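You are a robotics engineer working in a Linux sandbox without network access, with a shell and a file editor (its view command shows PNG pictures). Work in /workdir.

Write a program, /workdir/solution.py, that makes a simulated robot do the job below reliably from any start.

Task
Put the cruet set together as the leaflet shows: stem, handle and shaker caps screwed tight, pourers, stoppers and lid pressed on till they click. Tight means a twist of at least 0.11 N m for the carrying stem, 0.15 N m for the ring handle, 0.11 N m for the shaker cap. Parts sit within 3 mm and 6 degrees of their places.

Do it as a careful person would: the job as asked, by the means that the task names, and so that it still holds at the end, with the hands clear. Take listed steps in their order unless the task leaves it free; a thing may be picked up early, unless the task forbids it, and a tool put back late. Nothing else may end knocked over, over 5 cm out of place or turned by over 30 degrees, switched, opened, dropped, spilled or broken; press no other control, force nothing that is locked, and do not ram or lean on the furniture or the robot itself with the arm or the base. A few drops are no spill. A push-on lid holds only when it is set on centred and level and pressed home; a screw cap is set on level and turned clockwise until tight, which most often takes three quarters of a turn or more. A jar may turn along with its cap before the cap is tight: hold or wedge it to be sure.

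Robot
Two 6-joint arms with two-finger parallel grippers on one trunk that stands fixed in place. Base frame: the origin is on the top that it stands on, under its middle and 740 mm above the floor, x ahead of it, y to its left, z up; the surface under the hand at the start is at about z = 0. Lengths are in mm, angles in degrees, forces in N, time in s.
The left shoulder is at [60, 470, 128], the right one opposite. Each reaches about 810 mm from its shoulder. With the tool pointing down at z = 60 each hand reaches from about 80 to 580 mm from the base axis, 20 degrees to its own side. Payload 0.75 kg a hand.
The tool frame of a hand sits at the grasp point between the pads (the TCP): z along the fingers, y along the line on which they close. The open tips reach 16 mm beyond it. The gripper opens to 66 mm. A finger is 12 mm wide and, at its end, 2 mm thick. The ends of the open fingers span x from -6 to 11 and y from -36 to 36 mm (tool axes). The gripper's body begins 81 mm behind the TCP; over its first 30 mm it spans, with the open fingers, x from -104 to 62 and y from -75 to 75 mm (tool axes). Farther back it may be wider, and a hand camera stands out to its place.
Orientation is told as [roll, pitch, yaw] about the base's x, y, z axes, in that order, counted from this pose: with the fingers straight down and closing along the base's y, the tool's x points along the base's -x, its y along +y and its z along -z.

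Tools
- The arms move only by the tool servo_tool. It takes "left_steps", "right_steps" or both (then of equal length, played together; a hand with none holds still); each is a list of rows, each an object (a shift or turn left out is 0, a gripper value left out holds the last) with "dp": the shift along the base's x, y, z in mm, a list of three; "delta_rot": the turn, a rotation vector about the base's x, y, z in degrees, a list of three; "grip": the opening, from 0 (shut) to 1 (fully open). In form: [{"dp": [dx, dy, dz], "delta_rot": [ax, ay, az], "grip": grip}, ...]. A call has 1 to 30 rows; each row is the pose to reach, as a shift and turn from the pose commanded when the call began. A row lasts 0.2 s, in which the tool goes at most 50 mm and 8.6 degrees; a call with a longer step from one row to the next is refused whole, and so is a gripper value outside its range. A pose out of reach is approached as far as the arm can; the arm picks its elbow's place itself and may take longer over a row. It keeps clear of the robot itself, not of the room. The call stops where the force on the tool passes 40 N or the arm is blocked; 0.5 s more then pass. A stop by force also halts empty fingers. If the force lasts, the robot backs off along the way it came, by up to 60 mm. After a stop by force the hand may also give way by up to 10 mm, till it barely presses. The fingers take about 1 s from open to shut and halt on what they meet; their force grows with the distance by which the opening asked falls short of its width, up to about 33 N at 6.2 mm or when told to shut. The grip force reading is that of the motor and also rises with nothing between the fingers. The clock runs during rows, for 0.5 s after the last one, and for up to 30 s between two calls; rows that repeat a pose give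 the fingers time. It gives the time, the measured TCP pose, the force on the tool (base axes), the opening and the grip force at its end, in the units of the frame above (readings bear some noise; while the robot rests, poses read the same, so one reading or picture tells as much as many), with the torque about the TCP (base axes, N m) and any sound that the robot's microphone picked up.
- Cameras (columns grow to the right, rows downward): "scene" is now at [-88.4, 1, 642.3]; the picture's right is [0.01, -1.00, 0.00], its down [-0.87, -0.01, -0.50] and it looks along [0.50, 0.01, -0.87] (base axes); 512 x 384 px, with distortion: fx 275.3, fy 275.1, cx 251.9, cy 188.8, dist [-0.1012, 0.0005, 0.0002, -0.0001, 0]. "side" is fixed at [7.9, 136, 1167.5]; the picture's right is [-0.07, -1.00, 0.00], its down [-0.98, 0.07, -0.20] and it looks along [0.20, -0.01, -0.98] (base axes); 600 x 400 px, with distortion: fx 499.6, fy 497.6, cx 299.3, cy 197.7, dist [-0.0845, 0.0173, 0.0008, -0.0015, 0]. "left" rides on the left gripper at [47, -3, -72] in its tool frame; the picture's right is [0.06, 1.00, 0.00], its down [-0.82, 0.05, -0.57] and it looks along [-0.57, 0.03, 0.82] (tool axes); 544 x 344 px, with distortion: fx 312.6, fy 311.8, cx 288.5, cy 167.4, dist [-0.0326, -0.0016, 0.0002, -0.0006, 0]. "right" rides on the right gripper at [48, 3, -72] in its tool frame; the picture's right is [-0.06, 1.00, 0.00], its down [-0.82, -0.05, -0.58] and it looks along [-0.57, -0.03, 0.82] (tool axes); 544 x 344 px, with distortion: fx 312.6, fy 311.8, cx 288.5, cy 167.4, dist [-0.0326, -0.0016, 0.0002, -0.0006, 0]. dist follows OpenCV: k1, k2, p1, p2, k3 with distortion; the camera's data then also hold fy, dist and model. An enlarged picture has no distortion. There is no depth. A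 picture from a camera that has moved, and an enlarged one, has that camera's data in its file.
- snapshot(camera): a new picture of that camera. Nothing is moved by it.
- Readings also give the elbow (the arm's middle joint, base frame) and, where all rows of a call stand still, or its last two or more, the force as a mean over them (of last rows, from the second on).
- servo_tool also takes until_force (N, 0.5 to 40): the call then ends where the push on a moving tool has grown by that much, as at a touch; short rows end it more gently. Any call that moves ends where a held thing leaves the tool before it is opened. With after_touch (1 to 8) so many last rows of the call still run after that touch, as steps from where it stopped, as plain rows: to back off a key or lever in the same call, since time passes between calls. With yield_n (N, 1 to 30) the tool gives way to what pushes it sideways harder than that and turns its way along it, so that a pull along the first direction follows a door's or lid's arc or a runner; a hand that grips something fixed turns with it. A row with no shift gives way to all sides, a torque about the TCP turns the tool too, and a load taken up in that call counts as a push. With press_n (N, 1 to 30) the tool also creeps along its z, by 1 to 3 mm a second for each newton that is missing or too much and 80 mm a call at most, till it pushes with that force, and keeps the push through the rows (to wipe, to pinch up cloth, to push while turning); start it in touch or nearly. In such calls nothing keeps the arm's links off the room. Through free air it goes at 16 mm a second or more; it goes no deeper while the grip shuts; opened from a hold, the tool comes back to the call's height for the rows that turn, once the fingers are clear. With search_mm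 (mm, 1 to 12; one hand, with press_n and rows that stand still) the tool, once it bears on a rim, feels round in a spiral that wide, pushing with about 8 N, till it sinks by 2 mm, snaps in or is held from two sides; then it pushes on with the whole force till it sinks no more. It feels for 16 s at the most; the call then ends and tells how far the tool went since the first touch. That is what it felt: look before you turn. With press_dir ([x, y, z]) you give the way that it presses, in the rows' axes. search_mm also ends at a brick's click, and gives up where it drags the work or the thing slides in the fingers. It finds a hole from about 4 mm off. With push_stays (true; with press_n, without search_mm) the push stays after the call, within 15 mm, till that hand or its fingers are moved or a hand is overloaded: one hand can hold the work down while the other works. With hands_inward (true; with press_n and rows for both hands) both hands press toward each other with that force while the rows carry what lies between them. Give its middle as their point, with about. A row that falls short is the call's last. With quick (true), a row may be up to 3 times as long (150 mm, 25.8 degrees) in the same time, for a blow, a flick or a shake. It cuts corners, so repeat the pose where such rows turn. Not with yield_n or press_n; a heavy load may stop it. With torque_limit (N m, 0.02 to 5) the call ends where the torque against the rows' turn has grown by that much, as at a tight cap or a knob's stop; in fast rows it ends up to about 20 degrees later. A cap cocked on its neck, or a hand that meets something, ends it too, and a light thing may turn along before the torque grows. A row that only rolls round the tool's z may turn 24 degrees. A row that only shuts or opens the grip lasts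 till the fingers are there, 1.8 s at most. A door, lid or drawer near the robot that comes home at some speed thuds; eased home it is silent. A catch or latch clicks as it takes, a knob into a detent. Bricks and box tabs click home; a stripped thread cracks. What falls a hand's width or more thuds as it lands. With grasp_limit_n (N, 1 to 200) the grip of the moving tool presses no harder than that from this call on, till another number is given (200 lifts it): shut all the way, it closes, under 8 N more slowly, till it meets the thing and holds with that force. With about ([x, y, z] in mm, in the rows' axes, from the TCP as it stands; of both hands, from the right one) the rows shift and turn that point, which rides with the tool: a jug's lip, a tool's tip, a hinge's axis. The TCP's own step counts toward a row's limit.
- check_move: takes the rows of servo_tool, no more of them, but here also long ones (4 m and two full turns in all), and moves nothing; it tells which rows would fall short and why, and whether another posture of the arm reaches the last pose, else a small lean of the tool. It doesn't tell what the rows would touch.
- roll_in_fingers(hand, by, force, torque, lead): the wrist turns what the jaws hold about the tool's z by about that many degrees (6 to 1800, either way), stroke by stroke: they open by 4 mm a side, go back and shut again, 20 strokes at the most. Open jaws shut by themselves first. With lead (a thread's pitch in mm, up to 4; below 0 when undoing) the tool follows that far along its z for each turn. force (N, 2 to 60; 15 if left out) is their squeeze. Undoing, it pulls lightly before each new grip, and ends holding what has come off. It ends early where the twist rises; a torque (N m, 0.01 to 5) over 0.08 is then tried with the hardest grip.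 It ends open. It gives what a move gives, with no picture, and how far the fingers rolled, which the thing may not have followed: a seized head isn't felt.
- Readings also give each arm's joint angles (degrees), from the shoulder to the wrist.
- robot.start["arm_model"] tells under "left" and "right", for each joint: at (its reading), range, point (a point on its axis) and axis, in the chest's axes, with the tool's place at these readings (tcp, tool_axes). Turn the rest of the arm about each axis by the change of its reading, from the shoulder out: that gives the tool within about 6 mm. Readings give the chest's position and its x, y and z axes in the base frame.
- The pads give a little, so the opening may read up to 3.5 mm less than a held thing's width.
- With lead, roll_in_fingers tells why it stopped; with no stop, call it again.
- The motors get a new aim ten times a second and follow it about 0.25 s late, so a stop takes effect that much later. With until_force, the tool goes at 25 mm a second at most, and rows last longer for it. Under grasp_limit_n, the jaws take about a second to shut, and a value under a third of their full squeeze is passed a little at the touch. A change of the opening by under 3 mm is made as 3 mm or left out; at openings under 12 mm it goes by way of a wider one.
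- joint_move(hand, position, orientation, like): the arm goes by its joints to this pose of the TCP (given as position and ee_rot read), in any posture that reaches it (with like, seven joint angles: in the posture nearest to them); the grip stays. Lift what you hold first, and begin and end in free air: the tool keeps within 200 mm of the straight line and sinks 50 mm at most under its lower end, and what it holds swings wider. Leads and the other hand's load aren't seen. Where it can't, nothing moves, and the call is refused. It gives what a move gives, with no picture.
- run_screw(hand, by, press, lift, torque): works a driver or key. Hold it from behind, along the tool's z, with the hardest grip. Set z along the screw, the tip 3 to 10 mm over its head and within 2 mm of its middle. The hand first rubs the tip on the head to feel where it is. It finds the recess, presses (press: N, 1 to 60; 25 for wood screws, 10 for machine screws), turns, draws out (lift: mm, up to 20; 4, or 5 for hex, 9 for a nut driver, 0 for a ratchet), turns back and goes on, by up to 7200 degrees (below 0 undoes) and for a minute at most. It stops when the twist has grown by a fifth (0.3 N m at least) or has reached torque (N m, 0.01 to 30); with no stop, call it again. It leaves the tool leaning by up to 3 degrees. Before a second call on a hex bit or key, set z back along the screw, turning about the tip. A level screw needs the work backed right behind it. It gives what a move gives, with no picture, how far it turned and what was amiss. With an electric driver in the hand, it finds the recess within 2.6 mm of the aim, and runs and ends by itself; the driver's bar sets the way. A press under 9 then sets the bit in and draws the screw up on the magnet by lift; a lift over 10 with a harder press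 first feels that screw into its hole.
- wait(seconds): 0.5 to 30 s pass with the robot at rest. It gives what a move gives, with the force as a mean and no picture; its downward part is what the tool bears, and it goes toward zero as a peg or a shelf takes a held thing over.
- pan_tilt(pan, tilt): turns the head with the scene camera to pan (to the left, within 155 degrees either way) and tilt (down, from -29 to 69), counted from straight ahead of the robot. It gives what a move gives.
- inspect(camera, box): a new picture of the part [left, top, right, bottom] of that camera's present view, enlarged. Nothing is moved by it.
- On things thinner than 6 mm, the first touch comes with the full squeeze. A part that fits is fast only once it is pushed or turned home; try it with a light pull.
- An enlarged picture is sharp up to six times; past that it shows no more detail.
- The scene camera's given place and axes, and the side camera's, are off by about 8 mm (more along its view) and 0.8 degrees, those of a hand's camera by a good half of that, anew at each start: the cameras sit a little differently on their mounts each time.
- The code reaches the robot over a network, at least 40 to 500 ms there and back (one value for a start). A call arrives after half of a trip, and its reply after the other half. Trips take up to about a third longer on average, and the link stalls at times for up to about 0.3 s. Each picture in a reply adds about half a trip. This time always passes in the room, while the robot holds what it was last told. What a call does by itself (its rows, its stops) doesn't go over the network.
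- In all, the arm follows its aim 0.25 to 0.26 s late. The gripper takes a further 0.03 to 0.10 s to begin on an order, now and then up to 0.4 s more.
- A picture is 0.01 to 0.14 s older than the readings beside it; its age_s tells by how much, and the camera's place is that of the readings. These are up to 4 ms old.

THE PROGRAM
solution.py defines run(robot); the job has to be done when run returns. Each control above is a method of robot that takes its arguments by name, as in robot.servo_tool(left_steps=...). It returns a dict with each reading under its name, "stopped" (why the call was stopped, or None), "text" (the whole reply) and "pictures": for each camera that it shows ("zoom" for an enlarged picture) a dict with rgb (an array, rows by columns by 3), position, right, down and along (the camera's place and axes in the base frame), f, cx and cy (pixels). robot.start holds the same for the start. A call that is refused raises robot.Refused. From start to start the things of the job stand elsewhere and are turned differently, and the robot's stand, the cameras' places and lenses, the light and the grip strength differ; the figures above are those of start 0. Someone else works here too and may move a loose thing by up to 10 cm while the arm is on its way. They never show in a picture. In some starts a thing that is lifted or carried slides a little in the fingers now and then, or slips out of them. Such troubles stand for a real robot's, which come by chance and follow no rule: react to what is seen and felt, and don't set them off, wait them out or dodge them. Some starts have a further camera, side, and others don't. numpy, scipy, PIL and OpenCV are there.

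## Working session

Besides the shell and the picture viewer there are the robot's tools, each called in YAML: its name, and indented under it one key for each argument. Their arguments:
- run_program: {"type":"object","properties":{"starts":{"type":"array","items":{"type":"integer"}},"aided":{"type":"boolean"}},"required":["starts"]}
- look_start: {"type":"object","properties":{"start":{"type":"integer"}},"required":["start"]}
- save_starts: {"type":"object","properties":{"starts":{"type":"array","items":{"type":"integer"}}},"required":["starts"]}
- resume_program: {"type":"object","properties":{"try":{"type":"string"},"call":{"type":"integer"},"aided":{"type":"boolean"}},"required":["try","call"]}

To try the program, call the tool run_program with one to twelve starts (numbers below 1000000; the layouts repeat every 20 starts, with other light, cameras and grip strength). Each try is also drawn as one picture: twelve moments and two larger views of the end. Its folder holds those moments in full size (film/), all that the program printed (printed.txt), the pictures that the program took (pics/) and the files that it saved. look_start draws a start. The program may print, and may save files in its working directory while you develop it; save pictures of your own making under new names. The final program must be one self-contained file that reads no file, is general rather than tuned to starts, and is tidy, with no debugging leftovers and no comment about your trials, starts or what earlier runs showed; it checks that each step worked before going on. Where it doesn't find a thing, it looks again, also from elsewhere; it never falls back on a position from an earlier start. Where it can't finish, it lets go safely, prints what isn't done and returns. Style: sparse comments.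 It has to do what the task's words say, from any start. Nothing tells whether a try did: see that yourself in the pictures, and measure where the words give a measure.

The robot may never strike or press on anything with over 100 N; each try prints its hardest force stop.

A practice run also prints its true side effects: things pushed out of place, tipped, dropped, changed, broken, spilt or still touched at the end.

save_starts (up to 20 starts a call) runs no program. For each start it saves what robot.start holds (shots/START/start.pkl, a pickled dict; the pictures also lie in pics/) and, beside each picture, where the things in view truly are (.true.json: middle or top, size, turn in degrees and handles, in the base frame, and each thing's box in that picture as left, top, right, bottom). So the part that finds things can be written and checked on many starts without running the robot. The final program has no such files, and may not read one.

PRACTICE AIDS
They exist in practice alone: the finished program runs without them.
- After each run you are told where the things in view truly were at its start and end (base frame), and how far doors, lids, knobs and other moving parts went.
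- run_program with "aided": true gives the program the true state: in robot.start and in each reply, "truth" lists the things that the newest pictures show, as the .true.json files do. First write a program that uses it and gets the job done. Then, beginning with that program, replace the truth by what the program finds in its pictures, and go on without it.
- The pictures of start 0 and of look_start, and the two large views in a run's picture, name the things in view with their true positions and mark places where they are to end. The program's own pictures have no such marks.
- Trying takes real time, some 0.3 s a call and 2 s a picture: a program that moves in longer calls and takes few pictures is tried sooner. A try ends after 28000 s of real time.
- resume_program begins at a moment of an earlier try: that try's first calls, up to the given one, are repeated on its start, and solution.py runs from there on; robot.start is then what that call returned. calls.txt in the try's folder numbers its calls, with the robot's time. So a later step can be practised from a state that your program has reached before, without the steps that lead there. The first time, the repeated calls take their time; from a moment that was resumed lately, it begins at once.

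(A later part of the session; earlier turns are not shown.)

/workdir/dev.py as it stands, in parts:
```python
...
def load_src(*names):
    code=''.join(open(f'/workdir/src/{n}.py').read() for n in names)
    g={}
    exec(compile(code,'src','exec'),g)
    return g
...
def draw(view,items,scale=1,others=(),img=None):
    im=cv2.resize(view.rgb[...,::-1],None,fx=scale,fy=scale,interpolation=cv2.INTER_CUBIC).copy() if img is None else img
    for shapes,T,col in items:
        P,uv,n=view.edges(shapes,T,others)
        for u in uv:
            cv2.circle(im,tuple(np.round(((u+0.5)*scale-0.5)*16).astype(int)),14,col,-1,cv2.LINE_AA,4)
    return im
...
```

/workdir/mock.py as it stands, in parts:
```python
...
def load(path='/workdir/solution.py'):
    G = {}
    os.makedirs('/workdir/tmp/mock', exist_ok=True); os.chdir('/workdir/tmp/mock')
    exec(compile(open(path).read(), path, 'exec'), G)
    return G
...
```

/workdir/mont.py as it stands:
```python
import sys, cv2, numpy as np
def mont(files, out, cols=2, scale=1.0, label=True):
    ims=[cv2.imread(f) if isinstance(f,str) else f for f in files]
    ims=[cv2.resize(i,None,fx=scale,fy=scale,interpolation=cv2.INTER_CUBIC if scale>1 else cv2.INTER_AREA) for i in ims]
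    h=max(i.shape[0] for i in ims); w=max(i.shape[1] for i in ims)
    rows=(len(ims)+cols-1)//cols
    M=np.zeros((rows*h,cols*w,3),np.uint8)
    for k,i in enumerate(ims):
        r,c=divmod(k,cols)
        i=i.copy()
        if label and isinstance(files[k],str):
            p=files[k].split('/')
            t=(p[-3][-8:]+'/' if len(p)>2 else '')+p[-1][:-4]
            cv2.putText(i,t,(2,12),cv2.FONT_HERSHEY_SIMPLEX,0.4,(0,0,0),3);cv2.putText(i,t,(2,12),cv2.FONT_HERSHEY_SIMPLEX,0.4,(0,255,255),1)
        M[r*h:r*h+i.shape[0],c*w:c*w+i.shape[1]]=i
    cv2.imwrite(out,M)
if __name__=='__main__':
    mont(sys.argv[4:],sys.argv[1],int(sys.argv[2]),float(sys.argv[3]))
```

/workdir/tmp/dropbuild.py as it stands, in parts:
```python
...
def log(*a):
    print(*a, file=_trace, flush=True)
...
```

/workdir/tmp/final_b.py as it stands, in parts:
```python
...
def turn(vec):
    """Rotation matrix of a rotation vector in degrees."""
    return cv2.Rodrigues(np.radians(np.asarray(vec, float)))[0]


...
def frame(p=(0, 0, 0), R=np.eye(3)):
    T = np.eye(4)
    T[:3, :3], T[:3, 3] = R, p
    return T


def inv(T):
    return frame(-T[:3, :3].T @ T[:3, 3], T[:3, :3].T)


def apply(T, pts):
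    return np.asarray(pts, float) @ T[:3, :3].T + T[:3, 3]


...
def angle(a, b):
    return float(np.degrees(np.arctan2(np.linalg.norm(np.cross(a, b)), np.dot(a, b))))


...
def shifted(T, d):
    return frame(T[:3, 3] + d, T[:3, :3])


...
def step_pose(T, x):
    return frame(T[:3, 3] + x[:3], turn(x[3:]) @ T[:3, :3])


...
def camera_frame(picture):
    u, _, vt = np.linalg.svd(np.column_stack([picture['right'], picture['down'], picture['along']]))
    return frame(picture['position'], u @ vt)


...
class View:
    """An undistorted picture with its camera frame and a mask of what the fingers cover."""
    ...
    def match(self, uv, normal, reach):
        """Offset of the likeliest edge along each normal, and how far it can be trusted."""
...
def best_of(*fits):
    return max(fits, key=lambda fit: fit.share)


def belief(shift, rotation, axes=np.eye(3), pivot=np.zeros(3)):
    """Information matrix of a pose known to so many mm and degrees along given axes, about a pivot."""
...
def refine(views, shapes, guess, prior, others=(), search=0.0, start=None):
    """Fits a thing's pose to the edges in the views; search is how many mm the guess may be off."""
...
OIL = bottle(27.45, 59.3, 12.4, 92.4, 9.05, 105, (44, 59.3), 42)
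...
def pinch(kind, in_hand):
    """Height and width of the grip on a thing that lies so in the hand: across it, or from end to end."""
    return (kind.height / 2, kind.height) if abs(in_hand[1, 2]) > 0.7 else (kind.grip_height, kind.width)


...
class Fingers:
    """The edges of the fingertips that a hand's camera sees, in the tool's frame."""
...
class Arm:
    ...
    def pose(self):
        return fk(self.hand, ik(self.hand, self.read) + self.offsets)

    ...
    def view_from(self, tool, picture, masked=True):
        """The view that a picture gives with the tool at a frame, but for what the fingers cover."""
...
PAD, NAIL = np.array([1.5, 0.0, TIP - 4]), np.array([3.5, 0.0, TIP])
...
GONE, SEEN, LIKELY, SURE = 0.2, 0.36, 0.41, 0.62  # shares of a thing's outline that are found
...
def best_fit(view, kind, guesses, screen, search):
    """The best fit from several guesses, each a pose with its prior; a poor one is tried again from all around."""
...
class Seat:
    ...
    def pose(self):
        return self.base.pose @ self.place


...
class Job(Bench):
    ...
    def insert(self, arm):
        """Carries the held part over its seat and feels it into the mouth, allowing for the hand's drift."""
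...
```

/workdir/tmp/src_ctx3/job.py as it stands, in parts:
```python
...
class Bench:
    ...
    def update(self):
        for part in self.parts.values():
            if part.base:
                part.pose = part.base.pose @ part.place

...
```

```bash
cd /workdir; cat > tmp/h418.py <<'E'
import glob,os,sys,json
sys.path.insert(0,'/workdir')
from dev import *
g=load_src('kin','fit','model','arm','plan','see','job'); globals().update(g)
def setup(d,hand='left',first=13):
    calls=[l.split() for l in open(d+'/calls.txt')]
    ins=[int(c[0]) for c in calls if len(c)>3 and c[3]=='inspect']
    pics=sorted(glob.glob(d+'/pics/*_zoom.png'),key=lambda f:int(os.path.basename(f).split('_')[0]))
    return dict(zip(ins,pics))
def pic(f):
    p=json.load(open(f[:-3]+'json')); p['rgb']=cv2.imread(f)[...,::-1].copy(); return p
class A(Arm):
    def __init__(s): pass
d='runs/040_start418'; m=setup(d)
p0=json.load(open(d+'/pics/000_left.json'))
R=np.column_stack([[0.06,1,0],[-0.82,0.05,-0.57],[-0.57,0.03,0.82]]); u,_,vt=np.linalg.svd(R)
nominal=frame([47,-3,-72],u@vt)
view=View(pic(m[13]),nominal)
best=None
for w in (40,):
    fit=best_of(*(refine([view],[Fingers(w)],np.eye(4),belief(8,0.5),search=14,start=frame(k*nominal[:3,2])) for k in range(-24,25,4)))
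    print(w,fit.share,fit.pose[:3,3])
arm=A(); arm.mount=inv(fit.pose)@nominal; arm.width=53
def hv(k):
    p=pic(m[k]); tool=camera_frame(p)@inv(nominal)
    return tool,arm.view_from(tool,p)
E
cat > tmp/x.py <<'E'
exec(open('tmp/h418.py').read())
print(p0)
ks=[170,172,175,184,193,201,209,217,222,229,234,239,251,254,270,273,281,284,295,298,309,312,316,318,331,334,343,348,363,366,372,374,386,389,391,398]
H=None; ims=[]; out={}
for k in ks:
    tool,v=hv(k)
    starts=[]
    for lean in range(-40,61,10):
        for roll in (-12,0,12):
            for h in (35,45,55):
                R=turn(roll*X)@turn(lean*Y)@np.diag([-1,1,-1.])
                starts.append(tool@frame(PAD-R@(h*Z),R))
    fs=[refine([v],OIL.shapes,T,belief(8,10),(),5) for T in starts[::2]]
    fs=sorted(fs,key=lambda f:-f.share)[:4]
    f=best_of(*[refine([v],OIL.shapes,f.pose,belief(8,10)) for f in fs])
    H=inv(tool)@f.pose; out[k]=H
    ax=H[:3,2]; pad=apply(inv(H),PAD)
    print(k,'share %.2f'%f.share,'lean %.1f roll %.1f'%(np.degrees(np.arctan2(ax[0],-ax[2])),np.degrees(np.arcsin(ax[1]))),'pad h %.1f'%pad[2],'axis pt',apply(H,pad[2]*Z)-PAD,'| tilt %.1f'%angle(f.pose[:3,2],Z),'foot',f.pose[:3,3])
    ims.append(draw(v,[(OIL.shapes,f.pose,(0,0,255))]))
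pickle.dump(out,open('tmp/h418.pkl','wb'))
mont(ims[::3],'tmp/a.png',4,0.6)
E
python3 - < tmp/x.py
```

```text
40 0.9901594679905941 [-3.06  2.79  3.9 ]
{'position': [343.0, 411.9, 357.8], 'right': [-0.0626, 0.998, 0.0048], 'down': [0.8275, 0.0492, 0.5594], 'along': [0.558, 0.039, -0.8289], 'f': 312.6, 'cx': 288.5, 'cy': 167.4, 'fy': 311.8, 'dist': [-0.0326, -0.0016, 0.0002, -0.0006, 0], 'model': 'radial', 'age_s': 0.036}
170 share 0.49 lean 13.0 roll -8.6 pad h 42.3 axis pt [-1.42  2.25 -0.68] | tilt 9.3 foot [398.29 246.36  11.99]
172 share 0.45 lean 7.8 roll -0.5 pad h 56.9 axis pt [-0.68  0.57 -0.1 ] | tilt 7.9 foot [401.3  238.63  23.62]
175 share 0.45 lean 12.3 roll -9.6 pad h 43.3 axis pt [ 1.32 -2.72  0.76] | tilt 12.1 foot [231.44  27.22  61.82]
184 share 0.45 lean 13.3 roll -11.5 pad h 41.8 axis pt [ 0.61 -1.97  0.55] | tilt 14.7 foot [233.19  26.02  47.52]
193 share 0.43 lean 12.8 roll -11.0 pad h 41.8 axis pt [-0.02 -1.69  0.33] | tilt 13.4 foot [237.44  27.46  52.3 ]
201 share 0.43 lean 12.9 roll -10.0 pad h 40.9 axis pt [-0.05 -1.72  0.3 ] | tilt 12.4 foot [238.1   27.31  54.52]
209 share 0.46 lean 10.5 roll 1.0 pad h 35.5 axis pt [-0.   -0.03 -0.  ] | tilt 6.2 foot [233.28  30.98  52.01]
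217 share 0.45 lean 10.3 roll 1.4 pad h 34.7 axis pt [-0.09 -0.03 -0.02] | tilt 6.9 foot [234.04  31.08  47.88]
222 share 0.42 lean 18.5 roll 11.1 pad h 55.4 axis pt [0.89 1.92 0.7 ] | tilt 18.5 foot [224.83  34.78  36.23]
229 share 0.41 lean 19.4 roll 9.3 pad h 55.5 axis pt [-0.08  0.14 -0.  ] | tilt 14.5 foot [225.5   34.57  26.17]
234 share 0.42 lean 20.2 roll 9.6 pad h 55.7 axis pt [-0.13  0.09 -0.03] | tilt 15.7 foot [224.14  34.11  26.55]
239 share 0.47 lean 41.6 roll 8.3 pad h 55.8 axis pt [1.26 1.34 1.38] | tilt 34.7 foot [215.53  24.54  36.72]
251 share 0.45 lean 22.2 roll 12.8 pad h 58.2 axis pt [0.72 2.44 0.89] | tilt 21.6 foot [262.96 507.55 175.88]
254 share 0.43 lean 12.0 roll -9.7 pad h 42.0 axis pt [-0.07 -1.51  0.25] | tilt 16.8 foot [239.99  11.14  62.02]
270 share 0.42 lean 18.2 roll -13.4 pad h 60.6 axis pt [ 0.06 -1.8   0.47] | tilt 7.5 foot [250.67 525.79 170.25]
273 share 0.42 lean 16.8 roll 11.8 pad h 61.5 axis pt [-0.78  1.45  0.08] | tilt 6.8 foot [242.14  25.07  41.21]
281 share 0.48 lean 40.8 roll 8.2 pad h 56.0 axis pt [1.64 1.36 1.68] | tilt 29.0 foot [235.37  25.44  42.3 ]
284 share 0.41 lean 14.3 roll -11.3 pad h 41.3 axis pt [ 0.46 -2.65  0.66] | tilt 9.9 foot [304.36 372.62  34.93]
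295 share 0.42 lean 12.8 roll -12.0 pad h 42.8 axis pt [ 0.17 -2.07  0.49] | tilt 5.3 foot [249.42 523.39 186.29]
298 share 0.43 lean 11.9 roll -10.0 pad h 43.2 axis pt [ 0.56 -2.14  0.5 ] | tilt 10.7 foot [297.91 402.1   28.02]
309 share 0.49 lean 12.1 roll -10.9 pad h 43.1 axis pt [ 1.14 -1.71  0.58] | tilt 4.0 foot [248.76 521.   188.78]
312 share 0.47 lean 12.0 roll -10.9 pad h 40.9 axis pt [ 0.85 -2.09  0.59] | tilt 12.9 foot [143.52 118.66  38.97]
316 share 0.47 lean 12.4 roll -11.4 pad h 42.3 axis pt [ 0.6  -1.9   0.53] | tilt 12.3 foot [143.72 115.52  36.6 ]
318 share 0.46 lean 9.9 roll 0.3 pad h 34.3 axis pt [0.54 0.07 0.1 ] | tilt 3.7 foot [147.23 122.38  35.01]
331 share 0.39 lean 10.8 roll -0.8 pad h 55.1 axis pt [0.58 0.03 0.11] | tilt 6.3 foot [248.86 513.61 174.21]
334 share 0.48 lean 11.7 roll -12.6 pad h 45.2 axis pt [ 0.98 -1.34  0.51] | tilt 22.0 foot [235.48   7.56  46.26]
343 share 0.43 lean 9.7 roll -12.9 pad h 47.4 axis pt [ 0.29 -1.23  0.34] | tilt 22.2 foot [236.21   1.42  39.56]
348 share 0.40 lean 10.3 roll 0.9 pad h 35.8 axis pt [-0.03 -0.19 -0.01] | tilt 9.1 foot [239.93  12.16  45.74]
363 share 0.43 lean 14.6 roll -11.9 pad h 40.8 axis pt [ 0.51 -1.26  0.41] | tilt 5.0 foot [249.33 522.83 189.56]
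366 share 0.47 lean 39.7 roll 6.6 pad h 32.2 axis pt [0.95 1.55 1.02] | tilt 32.7 foot [223.73   5.87  70.95]
372 share 0.44 lean 10.6 roll 0.1 pad h 35.3 axis pt [ 0.4  -0.13  0.07] | tilt 4.6 foot [239.55  19.45  60.11]
374 share 0.47 lean 16.7 roll -13.1 pad h 63.1 axis pt [ 0.08 -0.42  0.13] | tilt 23.3 foot [302.85 370.68   7.03]
386 share 0.54 lean 18.9 roll 10.0 pad h 60.0 axis pt [0.11 0.55 0.14] | tilt 17.5 foot [260.27 506.93 170.16]
389 share 0.49 lean 12.5 roll 7.3 pad h 42.4 axis pt [-0.19 -0.28 -0.08] | tilt 4.2 foot [237.57  11.57  55.65]
391 share 0.52 lean 18.5 roll 10.5 pad h 58.9 axis pt [0.24 0.39 0.16] | tilt 7.2 foot [229.58  23.04  42.45]
398 share 0.49 lean 20.9 roll 11.5 pad h 57.3 axis pt [-0.16  0.72  0.1 ] | tilt 7.1 foot [244.58  11.28  35.82]
```

View /workdir/tmp/a.png

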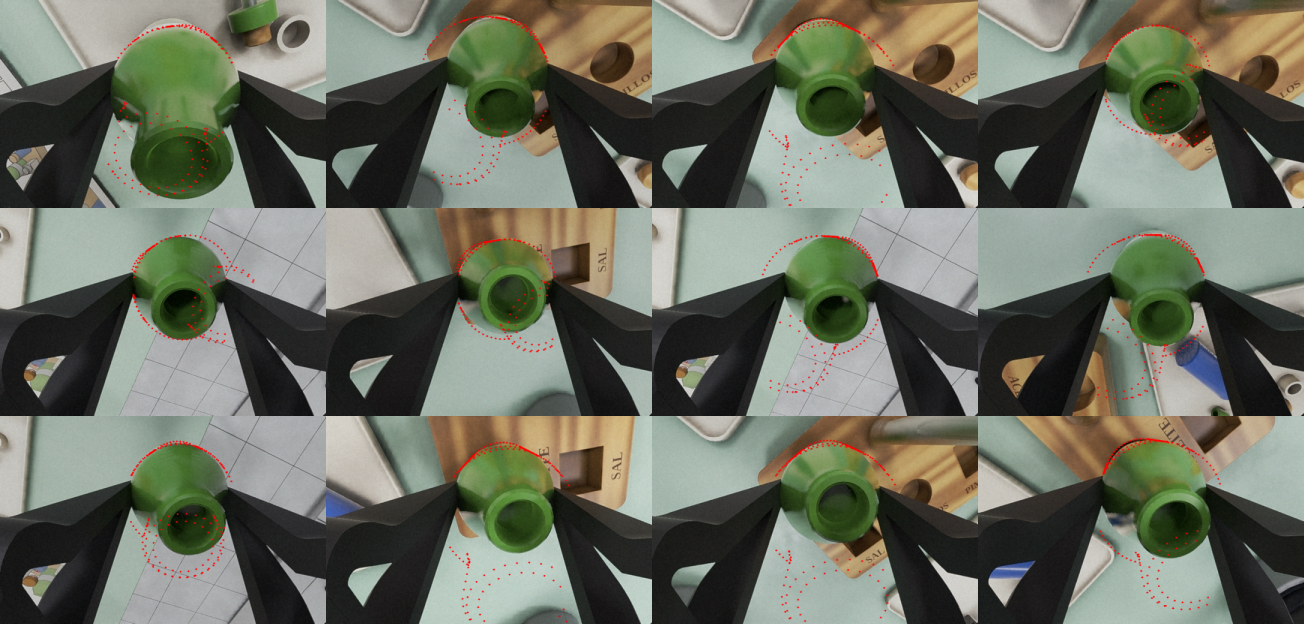

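```bash
cd /workdir; sed -n 1,22p src/kin.py; grep -n "^PAD\|^NAIL\|PAD, NAIL\|^SURE\|SEEN =\|SEEN," src/*.py | head
```

```text
"""Puts the cruet set together with two arms, a head camera and the two hand cameras.

Lengths are in mm and angles in degrees. Poses are 4 x 4 frames in the base frame.
"""
import contextlib
import itertools

import cv2
import numpy as np
from scipy import optimize
from scipy.spatial.transform import Rotation

# ---------------------------------------------------------------- frames and kinematics

X, Y, Z = np.eye(3)
DOWN = np.diag([-1.0, 1.0, -1.0])
SIDE = {'left': 1.0, 'right': -1.0}
UPPER, FORE, WRIST, ELBOW_SET = 305.94, 300.0, 199.7, 11.31
JOINT_RANGE = np.array([[-166, -95, 28.5, -166, 18, -166], [166, 66, 160, 166, 119, 166]])


def unit(v):
src/plan.py:99:PAD, NAIL = np.array([1.5, 0.0, TIP - 4]), np.array([3.5, 0.0, TIP])
src/see.py:5:GONE, SEEN, LIKELY, SURE = 0.2, 0.36, 0.41, 0.62  # shares of a thing's outline that are found
```

```bash
cd /workdir; cat >> tmp/h418.py <<'E'
def inhand(lean,roll,h,x=0):
    R=turn(roll*X)@turn(lean*Y)@np.diag([-1,1,-1.])
    return frame(PAD+x*R[:,0]-R@(h*Z),R)
def tell(H):
    ax=H[:3,2]; pad=apply(inv(H),PAD)
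    return 'lean %5.1f roll %5.1f pad h %.1f'%(np.degrees(np.arctan2(ax[0],-ax[2])),np.degrees(np.arcsin(ax[1])),pad[2])+' off '+str(np.round(apply(H,pad[2]*Z)-PAD,1))
def truefit(tool,v,rng,last=None,n=120):
    starts=[inhand(rng.uniform(-10,55),rng.uniform(-8,8),rng.uniform(36,72),rng.uniform(-10,10)) for _ in range(n)]
    fs=[refine([v],OIL.shapes,tool@H,belief(8,10),(),5) for H in starts+([last] if last is not None else [])]
    for k in range(3):
        fs=sorted(fs,key=lambda f:-f.share)[:4]
        fs+=[refine([v],OIL.shapes,step_pose(f.pose,np.r_[rng.normal(0,2,3),rng.normal(0,2,3)]),belief(8,10),(),2) for f in fs for _ in range(6)]
    return best_of(*fs)
E
cat > tmp/x.py <<'E'
exec(open('tmp/h418.py').read())
ks=[170,172,175,184,193,201,209,217,229,239,251,254,273,281,284,298,312,318,334,348,366,374,389,391]
H=None; ims=[]; out={}; rng=np.random.default_rng(0)
for k in ks:
    tool,v=hv(k)
    f=truefit(tool,v,rng,H)
    H=inv(tool)@f.pose; out[k]=H
    print(k,'share %.2f'%f.share,tell(H),'| tilt %.1f'%angle(f.pose[:3,2],Z),'foot',f.pose[:3,3],flush=True)
    ims.append(draw(v,[(OIL.shapes,f.pose,(0,0,255))]))
pickle.dump(out,open('tmp/h418.pkl','wb'))
mont(ims[::2],'tmp/a.png',4,0.6)
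E
time python3 - < tmp/x.py
```

```text
40 0.9901594679905941 [-3.06  2.79  3.9 ]
170 share 0.72 lean   9.5 roll   0.0 pad h 42.9 off [-0.4 -0.  -0.1] | tilt 6.2 foot [404.78 239.51  10.78]
172 share 0.69 lean   9.2 roll  -0.3 pad h 67.8 off [0.3 0.1 0. ] | tilt 6.5 foot [401.48 237.64  12.79]
175 share 0.73 lean   9.2 roll  -0.1 pad h 67.8 off [ 0.2 -0.   0. ] | tilt 6.7 foot [227.1   30.67  37.38]
184 share 0.71 lean   9.2 roll  -0.0 pad h 68.0 off [ 0.2 -0.   0. ] | tilt 7.2 foot [228.44  31.44  20.9 ]
193 share 0.75 lean  14.1 roll   1.1 pad h 67.5 off [ 0.4 -0.1  0.1] | tilt 10.4 foot [228.5   31.11  26.82]
201 share 0.76 lean  15.1 roll   1.5 pad h 67.4 off [ 0.5 -0.1  0.1] | tilt 10.9 foot [228.8   30.06  28.45]
209 share 0.74 lean  11.1 roll   1.4 pad h 67.5 off [ 0.3 -0.   0.1] | tilt 6.9 foot [229.48  29.87  20.26]
217 share 0.71 lean  11.0 roll   1.9 pad h 67.3 off [0.3 0.  0.1] | tilt 7.6 foot [229.74  29.85  15.62]
229 share 0.75 lean  15.6 roll   3.5 pad h 66.3 off [0.3 0.  0.1] | tilt 8.6 foot [230.48  31.76  14.25]
239 share 0.69 lean  20.5 roll   3.8 pad h 65.5 off [ 0.5 -0.1  0.2] | tilt 13.4 foot [229.49  31.32  19.81]
251 share 0.74 lean  15.4 roll   0.1 pad h 69.5 off [0.5 0.4 0.1] | tilt 7.4 foot [254.26 513.95 161.97]
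254 share 0.75 lean  16.6 roll   1.2 pad h 69.3 off [ 0.7 -0.4  0.2] | tilt 10.4 foot [232.36  14.05  34.33]
273 share 0.73 lean  22.5 roll   1.6 pad h 68.4 off [ 0.8 -0.2  0.3] | tilt 14.7 foot [233.18  17.45  35.9 ]
281 share 0.79 lean  31.9 roll   0.7 pad h 67.7 off [0.9 0.3 0.6] | tilt 22.4 foot [235.28  16.57  29.39]
284 share 0.70 lean  12.2 roll   1.0 pad h 70.9 off [0.1 0.2 0. ] | tilt 6.1 foot [307.62 364.93   5.58]
298 share 0.72 lean   8.3 roll   2.1 pad h 69.2 off [0.1 0.1 0. ] | tilt 4.5 foot [292.89 395.27   1.87]
312 share 0.71 lean  10.1 roll   0.4 pad h 69.2 off [0.1 0.2 0. ] | tilt 8.3 foot [138.   113.74  10.71]
318 share 0.72 lean  11.3 roll   1.1 pad h 68.3 off [0.9 0.  0.2] | tilt 4.1 foot [145.72 120.19   1.06]
334 share 0.74 lean  12.6 roll   4.6 pad h 65.7 off [1.  0.2 0.2] | tilt 6.4 foot [235.91  17.87  23.37]
348 share 0.76 lean  15.0 roll   5.1 pad h 65.5 off [0.7 0.1 0.2] | tilt 7.7 foot [234.72  13.46  16.12]
366 share 0.74 lean  15.6 roll   4.6 pad h 65.4 off [0.9 0.2 0.3] | tilt 8.7 foot [228.37  11.79  34.05]
374 share 0.71 lean  22.8 roll   2.9 pad h 64.7 off [0.7 0.4 0.3] | tilt 15.0 foot [287.66 379.31   2.6 ]
389 share 0.71 lean  15.2 roll   6.9 pad h 61.4 off [0.1 0.3 0.1] | tilt 5.8 foot [233.96  12.14  36.85]
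391 share 0.63 lean  11.8 roll   4.5 pad h 59.3 off [0.1 0.2 0. ] | tilt 5.8 foot [229.76  14.04  42.02]
real	2m36.586s
user	2m34.694s
sys	0m3.:00s
```

View /workdir/tmp/a.png

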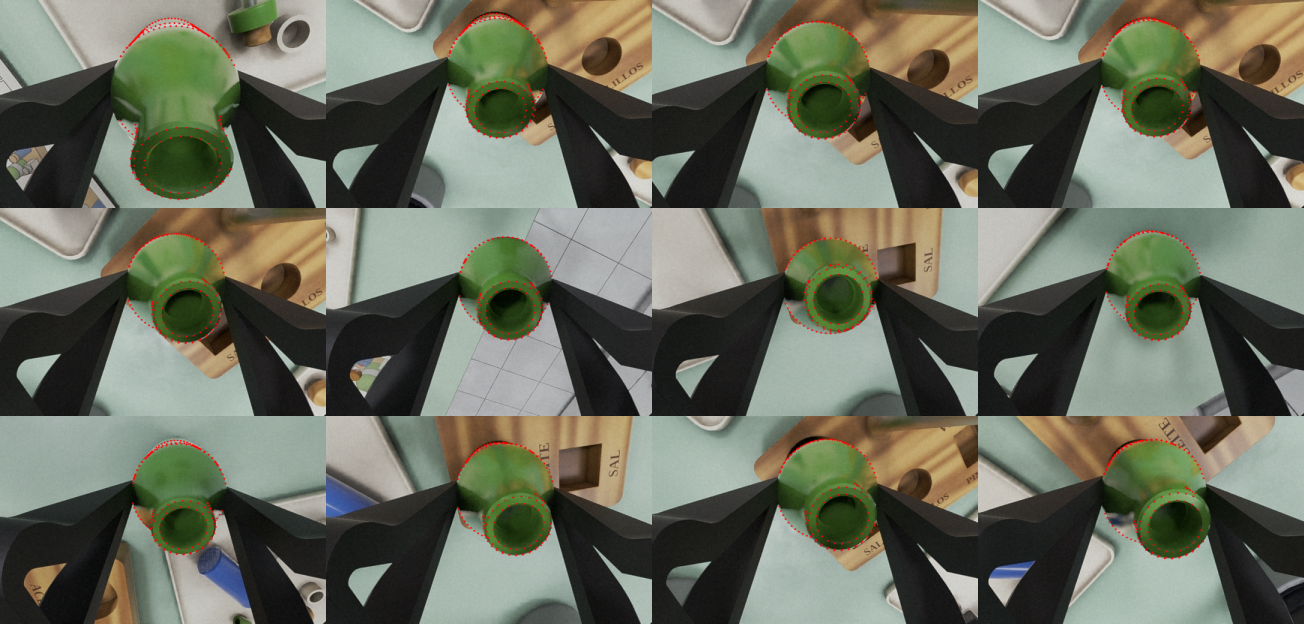

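```bash
cd /workdir; cat > tmp/x.py <<'E'
exec(open('tmp/h418.py').read())
true=pickle.load(open('tmp/h418.pkl','rb'))
def old(tool,view,H,knocked):
    T=tool@H; best=SEEN; log=[]
    pad = apply(tool, PAD) - T[:3, 3]
    slid, both = (belief([3, 0.4, 3], [swing / 5, swing, 1.5], tool[:3, :3], pad) for swing in (0.4, 4))
    swung = both + belief([0.3, 0.3, 99], 99, pivot=pad)
    for prior, search, handicap in ((swung if knocked else slid, 0, 0), (slid, 7, 0.03), (both, 7, 0.05)):
        fit = best_fit(view, OIL, [(T, prior)], (), search); log.append(round(fit.share,2))
        if fit.share - handicap > best: best,H=fit.share-handicap,inv(tool)@fit.pose
    far=[]
    for drop in range(8,41,8):
        U=shifted(T,-drop*Z)
        pr=belief([3, 0.4, 3], [0.8, 4, 1.5], tool[:3, :3], apply(tool,PAD)-U[:3,3])
        f=best_fit(view,OIL,[(U,pr)],(),7); far.append((drop,round(f.share,2),round(float(apply(inv(f.pose)@tool,PAD)[2]))))
    return H,log,far
H=true[170]
for k in sorted(true)[:16]:
    tool,v=hv(k); H,lg,far=old(tool,v,H,k in (184,193,201,209,217,229,239))
    print(k,lg,tell(H)[:36],'| true',tell(true[k])[:36],far,flush=True)
E
sed -i 's/^g=load_src(.*); globals().update(g)/g=load_src("kin","fit","model","arm","plan","see","job"); g["log"]=lambda *a:None; globals().update(g)/' tmp/h418.py; time python3 - < tmp/x.py; cat exp/drop.py; ls runs | tail -30
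```

```text
40 0.9901594679905941 [-3.06  2.79  3.9 ]
170 [0.72, 0.72, 0.72] lean   9.5 roll   0.0 pad h 42.9 off | true lean   9.5 roll   0.0 pad h 42.9 off [(8, 0.72, 43), (16, 0.51, 51), (24, 0.47, 57), (32, 0.38, 73), (40, 0.38, 74)]
172 [0.39, 0.39, 0.41] lean   9.2 roll  -0.0 pad h 45.5 off | true lean   9.2 roll  -0.3 pad h 67.8 off [(8, 0.5, 60), (16, 0.68, 68), (24, 0.67, 68), (32, 0.68, 68), (40, 0.68, 68)]
175 [0.41, 0.41, 0.42] lean   9.0 roll   0.0 pad h 48.1 off | true lean   9.2 roll  -0.1 pad h 67.8 off [(8, 0.72, 67), (16, 0.72, 68), (24, 0.71, 68), (32, 0.71, 68), (40, 0.56, 73)]
184 [0.39, 0.47, 0.4] lean   9.1 roll  -0.1 pad h 59.4 off | true lean   9.2 roll  -0.0 pad h 68.0 off [(8, 0.7, 68), (16, 0.7, 68), (24, 0.69, 68), (32, 0.7, 68), (40, 0.43, 78)]
193 [0.68, 0.49, 0.72] lean  13.9 roll   0.5 pad h 67.0 off | true lean  14.1 roll   1.1 pad h 67.5 off [(8, 0.72, 68), (16, 0.72, 68), (24, 0.72, 68), (32, 0.72, 68), (40, 0.31, 95)]
201 [0.73, 0.7, 0.74] lean  15.1 roll   1.1 pad h 67.3 off | true lean  15.1 roll   1.5 pad h 67.4 off [(8, 0.74, 67), (16, 0.61, 67), (24, 0.38, 84), (32, 0.35, 93), (40, 0.32, 103)]
209 [0.72, 0.51, 0.72] lean  11.1 roll   1.3 pad h 67.4 off | true lean  11.1 roll   1.4 pad h 67.5 off [(8, 0.73, 68), (16, 0.54, 72), (24, 0.38, 86), (32, 0.31, 95), (40, 0.29, 106)]
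217 [0.71, 0.69, 0.7] lean  11.0 roll   1.8 pad h 67.2 off | true lean  11.0 roll   1.9 pad h 67.3 off [(8, 0.7, 67), (16, 0.52, 72), (24, 0.36, 86), (32, 0.35, 94), (40, 0.3, 106)]
229 [0.74, 0.52, 0.73] lean  15.5 roll   3.4 pad h 66.3 off | true lean  15.6 roll   3.5 pad h 66.3 off [(8, 0.74, 66), (16, 0.48, 71), (24, 0.37, 83), (32, 0.33, 93), (40, 0.28, 106)]
239 [0.74, 0.58, 0.73] lean  20.5 roll   3.8 pad h 66.1 off | true lean  20.5 roll   3.8 pad h 65.5 off [(8, 0.58, 66), (16, 0.51, 73), (24, 0.37, 85), (32, 0.32, 94), (40, 0.33, 102)]
251 [0.43, 0.43, 0.69] lean  15.3 roll   0.8 pad h 69.5 off | true lean  15.4 roll   0.1 pad h 69.5 off [(8, 0.71, 70), (16, 0.47, 76), (24, 0.43, 81), (32, 0.35, 97), (40, 0.32, 106)]
254 [0.71, 0.71, 0.75] lean  16.1 roll   0.9 pad h 69.6 off | true lean  16.6 roll   1.2 pad h 69.3 off [(8, 0.75, 70), (16, 0.45, 77), (24, 0.36, 91), (32, 0.37, 101), (40, 0.32, 111)]
273 [0.48, 0.48, 0.72] lean  22.5 roll   1.5 pad h 68.3 off | true lean  22.5 roll   1.6 pad h 68.4 off [(8, 0.72, 69), (16, 0.7, 69), (24, 0.36, 86), (32, 0.29, 101), (40, 0.27, 110)]
281 [0.51, 0.51, 0.79] lean  31.9 roll   0.9 pad h 67.8 off | true lean  31.9 roll   0.7 pad h 67.7 off [(8, 0.72, 68), (16, 0.37, 87), (24, 0.36, 89), (32, 0.32, 100), (40, 0.3, 107)]
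284 [0.32, 0.33, 0.38] lean  31.9 roll   0.9 pad h 67.8 off | true lean  12.2 roll   1.0 pad h 70.9 off [(8, 0.4, 70), (16, 0.4, 70), (24, 0.28, 82), (32, 0.27, 92), (40, 0.28, 104)]
298 [0.32, 0.32, 0.36] lean  31.9 roll   0.9 pad h 67.8 off | true lean   8.3 roll   2.1 pad h 69.2 off [(8, 0.37, 68), (16, 0.33, 72), (24, 0.28, 89), (32, 0.3, 98), (40, 0.32, 109)]

_start = int(os.getcwd().split('start')[-1])
_rng = np.random.default_rng(_start)
_hard = ['stem', 'salt shaker', 'pepper shaker', 'salt cap', 'pepper cap', 'pot', 'lid', 'ring']
DROPS = {*map(str, _rng.choice(_hard, 3, replace=False)), str(_rng.choice([s[0] for s in STEPS if s[0] not in _hard]))} if 1000 <= _start < 2000 else set()
log('DROPS', DROPS)
_follow, _send = Arm.follow, Arm.send
def follow(self, postures):
    if self.load and self.load.name in DROPS:
        DROPS.discard(self.load.name)
        part, self.load = self.load, None
        path = [T for a, b in zip(postures, postures[1:]) for T in between(self.hand, a, b, 38.0, 7.5)]
        n = int(_rng.integers(4, 10))
        wide = min(1.0, (self.width + 14) / 66)
        self.send = lambda rows, **o: _send(self, rows[:-3] + [dict(r, grip=wide) for r in rows[-3:]], **o)
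        try: self.play(path[:n])
        finally: del self.send
        part.pose = self.pose @ self.in_hand
        log('DROP', part.name, n, part.pose[:3, 3])
        part.lose()
        self.send([{'grip': 1.0}] * 8)
        self.play([shifted(self.pose, k * 20 * Z) for k in range(1, 6)])
        self.shut()
        raise Setback(f'the {part.name} has slipped out of the fingers')
    _follow(self, postures)
Arm.follow = follow
if DROPS:
    def assemble(self):
        for part in list(self.parts.values()):
            if part.seat.base is self.block or part.seat.base.done:
                checkpoint(self, part.name.replace(' ', '_'))
                if not self.persist(self.mount, part):
                    log('FAILED', part.name)
                    self.persist(self.withdraw, False)
                    if part.pose is None: del self.parts[part.name]
    Job.assemble = assemble
032_start1035
032_start1038
033_start1033
034_start1022
035_start1027
036_start1033
037_start1022
038_start1027
039_start1041
039_start1043
039_start1045
039_start1046
039_start1049
039_start1050
039_start1052
039_start1055
039_start1057
039_start1059
040_start412
040_start413
040_start414
040_start415
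040_start416
040_start417
040_start418
040_start419
040_start420
040_start421
040_start422
040_start423
real	1m10.088s
user	1m9.871s
sys	0m0.664s
```

```bash
cd /workdir; sed -n 1,98p src/plan.py
```

```text
# ---------------------------------------------------------------- planning

class Room:
    """What stands in the way, as upright prisms."""

    def __init__(self, prisms):
        self.prisms = np.array(prisms, float).reshape(-1, 7)

    def gaps(self, points):
        """How far each point is from the nearest prism, up to 30."""
        p = self.prisms
        if len(points):
            low, high = points.min(0), points.max(0)
            reach = np.hypot(p[:, 3], p[:, 4]) + p[:, 5] + 30
            aside = np.abs(p[:, :2] - np.clip(p[:, :2], low[:2], high[:2])).max(1)
            p = p[(p[:, 6] > low[2] - 30) & (aside < reach)]
        c, s = np.cos(np.radians(p[:, 2])), np.sin(np.radians(p[:, 2]))
        dx, dy = points[:, :1] - p[:, 0], points[:, 1:2] - p[:, 1]
        u, v = np.abs(dx * c + dy * s) - p[:, 3], np.abs(dy * c - dx * s) - p[:, 4]
        flat = np.sqrt(np.maximum(u, 0) ** 2 + np.maximum(v, 0) ** 2) + np.minimum(np.maximum(u, v), 0) - p[:, 5]
        up = points[:, 2:] - p[:, 6]
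        apart = np.sqrt(np.maximum(flat, 0) ** 2 + np.maximum(up, 0) ** 2) + np.minimum(np.maximum(flat, up), 0)
        return apart.min(1, initial=30.0)

    def clearance(self, points):
        return float(self.gaps(points).min())


def body_clearance(room, hand, T):
    """Clearance of the gripper's body, the wrist and the forearm."""
    elbow, wrist, _ = links(hand, ik(hand, T))
    forearm = wrist + np.outer(np.linspace(0, 0.7, 6), elbow - wrist)
    return min(room.clearance(apply(T, HOUSING)), room.clearance(padded(forearm - 25 * Z, 30)))


def route(room, arm, goal):
    """A free path of joint angles from where the arm stands to a tool frame; open vessels are kept upright."""
    hand, start, parts = arm.hand, arm.pose, arm.outer_points

    def clearance(T):
        return min(room.clearance(apply(T, parts)), body_clearance(room, hand, T))

    def tilt(T):
        return angle((T @ arm.in_hand)[:3, 2], Z) if arm.load and arm.load.kind in VESSELS else 0

    ends, most_tilt = [(T[:3, 3], clearance(T) - 2) for T in (start, goal)], max(45, tilt(start) + 5, tilt(goal) + 5)

    def free(a, b, margin):
        if min(outreach(q) for q in np.linspace(a, b, 7)[1:]) < min(90, outreach(first), outreach(last)) - 5:
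            return False
        for T in between(hand, a, b, 15.0, 7.0)[::-1]:
            need = min(margin, *(c + 0.2 * np.linalg.norm(T[:3, 3] - p) for p, c in ends))
            if tilt(T) > most_tilt or clearance(T) < need:
                return False
        return True

    first, last = ik(hand, start), ik(hand, goal)
    for top in (None, *(max(start[2, 3], goal[2, 3]) + rise for rise in (0, 35, 70, 110))):
        vias = [] if top is None else [shifted(T, (top - T[2, 3]) * Z) for T in (start, goal)]
        path = [first, *(np.clip(ik(hand, T), *JOINT_RANGE) for T in vias), last]
        if all(free(a, b, 22.0) for a, b in zip(path, path[1:])):
            return path
    path = explore(first, last, lambda a, b: free(a, b, 20.0)) or explore(first, last, lambda a, b: free(a, b, 12.0))
    if not path:
        raise Setback(f'the {hand} arm finds no free way')
    return path


def explore(first, last, free, tries=700):
    """Grows random trees of postures from both ends till they meet; returns the shortened path, if any."""
    chance, weight = np.random.default_rng(), np.array([3, 3, 2, 1, 1, 0.7])
    low = np.maximum(np.minimum(first, last) - [25, 40, 10, 35, 25, 35], JOINT_RANGE[0])
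    high = np.minimum(np.maximum(first, last) + [25, 10, 50, 35, 25, 35], JOINT_RANGE[1])
    trees = [[[first]], [[last]]]

    def grow(tree, q):
        branch = min(tree, key=lambda b: np.linalg.norm((b[-1] - q) * weight))
        for step in np.linspace(branch[-1], q, 2 + int(np.linalg.norm((branch[-1] - q) * weight) / 25))[1:]:
            if not free(branch[-1], step):
                return branch, False
            branch = branch + [step]
            tree.append(branch)
        return branch, True

    for k in range(tries):
        one, _ = grow(trees[k % 2], chance.uniform(low, high))
        other, met = grow(trees[1 - k % 2], one[-1])
        if met:
            rest, path = (other + one[::-1]) if k % 2 else (one + other[::-1]), [first]
            while len(rest) > 1:
                rest = rest[next((i for i in range(len(rest) - 1, 1, -1) if free(rest[0], rest[i])), 1):]
                path.append(rest[0])
            return path
    return None
```

```bash
cd /workdir; cat > tmp/x.py <<'E'
import glob,sys,collections
sys.path.insert(0,'/workdir')
from dev import *
g=load_src("kin","fit","model","arm","plan","see","job"); g["log"]=lambda *a:None; globals().update(g)
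rows=[]
for d in sorted(glob.glob('runs/039_*')+glob.glob('runs/032_*')+glob.glob('runs/027_*')):
    fs=sorted(glob.glob(d+'/fits/[0-9]*.pkl'),key=lambda f:int(os.path.basename(f)[:-4]))
    run=[]
    for f in fs:
        p=pickle.load(open(f,'rb'))
        key=(p['jpg'].tobytes()[:3000],len(p['jpg']))
        if run and run[-1][0]==key: run.append((key,f,p['share'],p['kind'],len(p['others'])))
        else: run=[(key,f,p['share'],p['kind'],len(p['others']))]
        if len(run)==3 and not any(r[4] for r in run): rows.append((p['kind'][0],max(r[2] for r in run),f))
pickle.dump(rows,open('tmp/inhand.pkl','wb'))
by=collections.defaultdict(list)
for k,s,f in rows: by[k].append(s)
for k,v in by.items(): print(k,len(v),np.percentile(v,[0,2,10,25,50,90]),'below SURE',np.mean(np.array(v)<SURE).round(2))
E
time python3 - < tmp/x.py
```

```text
STEM 166 [0.57 0.59 0.64 0.72 0.78 0.88] below SURE 0.05
OIL 120 [0.55 0.6  0.62 0.65 0.69 0.75] below SURE 0.11
VINEGAR 117 [0.59 0.61 0.63 0.66 0.71 0.79] below SURE 0.06
OIL_POURER 150 [0.58 0.59 0.65 0.68 0.72 0.79] below SURE 0.06
VINEGAR_POURER 137 [0.6  0.62 0.67 0.71 0.74 0.84] below SURE 0.03
OIL_STOPPER 186 [0.58 0.64 0.75 0.81 0.86 0.93] below SURE 0.01
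VINEGAR_STOPPER 143 [0.58 0.72 0.8  0.83 0.88 0.94] below SURE 0.01
SHAKER 468 [0.52 0.56 0.64 0.69 0.74 0.84] below SURE 0.07
CAP 260 [0.69 0.71 0.75 0.81 0.85 0.91] below SURE 0.0
POT 184 [0.47 0.55 0.65 0.73 0.79 0.87] below SURE 0.06
LID 131 [0.64 0.66 0.78 0.84 0.9  0.98] below SURE 0.0
RING 173 [0.56 0.61 0.68 0.72 0.75 0.9 ] below SURE 0.03
real	0m6.061s
user	0m1.010s
sys	0m0.448s
```

```bash
cd /workdir; cat > tmp/x.py <<'E'
import glob,sys,collections,re
sys.path.insert(0,'/workdir')
from dev import *
g=load_src("kin","fit","model","arm","plan","see","job"); g["log"]=lambda *a:None; globals().update(g)
rows=pickle.load(open('tmp/inhand.pkl','rb'))
hands={}; mounts={}
def hand_of(d,n):
    if d not in hands:
        h='left'; hands[d]={}
        for l in open(d+'/trace.txt'):
            m=re.match(r'#\d+ t=\S+ \S+ (left|right)',l)
            if m: h=m[1]
            m=re.match(r'   fit (\d+) ',l)
            if m: hands[d][int(m[1])]=h
        S=pickle.load(open(d+'/cp_stem.pkl','rb')); mounts[d]=dict(left=S['arms'][0][1],right=S['arms'][1][1])
    return hands[d][n]
def load(f):
    p=pickle.load(open(f,'rb')); d=f.split('/fits')[0]; n=int(os.path.basename(f)[:-4])
    v=View(dict(rgb=cv2.imdecode(p['jpg'],1),f=p['f'],cx=p['centre'][0]+.5,cy=p['centre'][1]+.5),p['camera']); v.covered=cv2.imdecode(p['covered'],0)
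    h=hand_of(d,n); return p,v,p['camera']@inv(mounts[d][h])
by=collections.defaultdict(list); far=[]
for k,s,f in rows:
    p,v,tool=load(f); kind=g[k]; H=inv(tool)@p['guess']
    by[k].append(apply(inv(H),PAD)[2]-pinch(kind,H)[0])
    T=p['guess']; above=(apply(T,kind.points)-apply(tool,PAD))[:,2].max()
    if s<SURE+0.04 and above>10:
        both=belief([3,0.4,3],[0.8,4,1.5],tool[:3,:3],apply(tool,PAD)-T[:3,3])
        fs=[best_fit(v,kind,[(shifted(T,-dr*Z),both)],(),7) for dr in np.arange(10,above,10)]
        fs=[x for x in fs if np.linalg.norm(x.pose[:3,3]-p['pose'][:3,3])>5]
        if fs: b=best_of(*fs); far.append((round(b.share-s,2),k,round(s,2),round(np.linalg.norm(b.pose[:3,3]-T[:3,3])),f))
for k,v in by.items(): print(k,len(v),np.percentile(v,[0,2,10,50,90,98,100]))
print(len(far)); [print(r) for r in sorted(far)[-10:]]
E
time python3 - < tmp/x.py
```

```text
STEM 166 [-2.46 -2.04 -1.76 -0.17  1.06  1.93  3.14]
OIL 120 [-1.15 -1.08 -0.89  0.07  1.05  1.95  2.18]
VINEGAR 117 [-1.64 -1.36 -0.87  0.08  1.15  1.38  2.11]
OIL_POURER 150 [-1.84 -1.71 -0.98 -0.22  0.69  1.58  1.62]
VINEGAR_POURER 137 [-2.57 -2.14 -1.28 -0.38  0.46  0.92  1.74]
OIL_STOPPER 186 [-3.52 -2.88 -1.16 -0.3   0.54  1.81  2.05]
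VINEGAR_STOPPER 143 [-1.79 -1.4  -0.97 -0.12  0.63  1.24  1.71]
SHAKER 468 [-3.18 -1.86 -1.45 -0.47  0.45  1.25  4.13]
CAP 260 [-2.61 -1.63 -1.12 -0.32  0.46  1.61  3.81]
POT 184 [-2.2  -1.89 -1.65 -0.39  0.51  0.78  1.73]
LID 131 [-2.56 -2.03 -1.43 -0.41  0.54  1.03  1.33]
RING 173 [-4.1  -4.05 -2.17 -0.99  0.42  1.63  2.83]
148
(-0.08, 'STEM', 0.61, 10, 'runs/027_start255/fits/016.pkl')
(-0.07, 'STEM', 0.62, 8, 'runs/027_start245/fits/056.pkl')
(-0.05, 'RING', 0.61, 42, 'runs/039_start1057/fits/292.pkl')
(-0.04, 'STEM', 0.63, 11, 'runs/032_start1024/fits/016.pkl')
(-0.04, 'STEM', 0.64, 8, 'runs/039_start1059/fits/016.pkl')
(-0.03, 'SHAKER', 0.53, 10, 'runs/032_start1035/fits/196.pkl')
(-0.03, 'SHAKER', 0.53, 12, 'runs/027_start241/fits/139.pkl')
(0.04, 'STEM', 0.57, 10, 'runs/032_start1033/fits/016.pkl')
(0.07, 'SHAKER', 0.54, 9, 'runs/027_start256/fits/150.pkl')
(0.13, 'POT', 0.55, 6, 'runs/032_start1033/fits/263.pkl')
real	8m11.859s
user	8m9.286s
sys	0m4.043s
```

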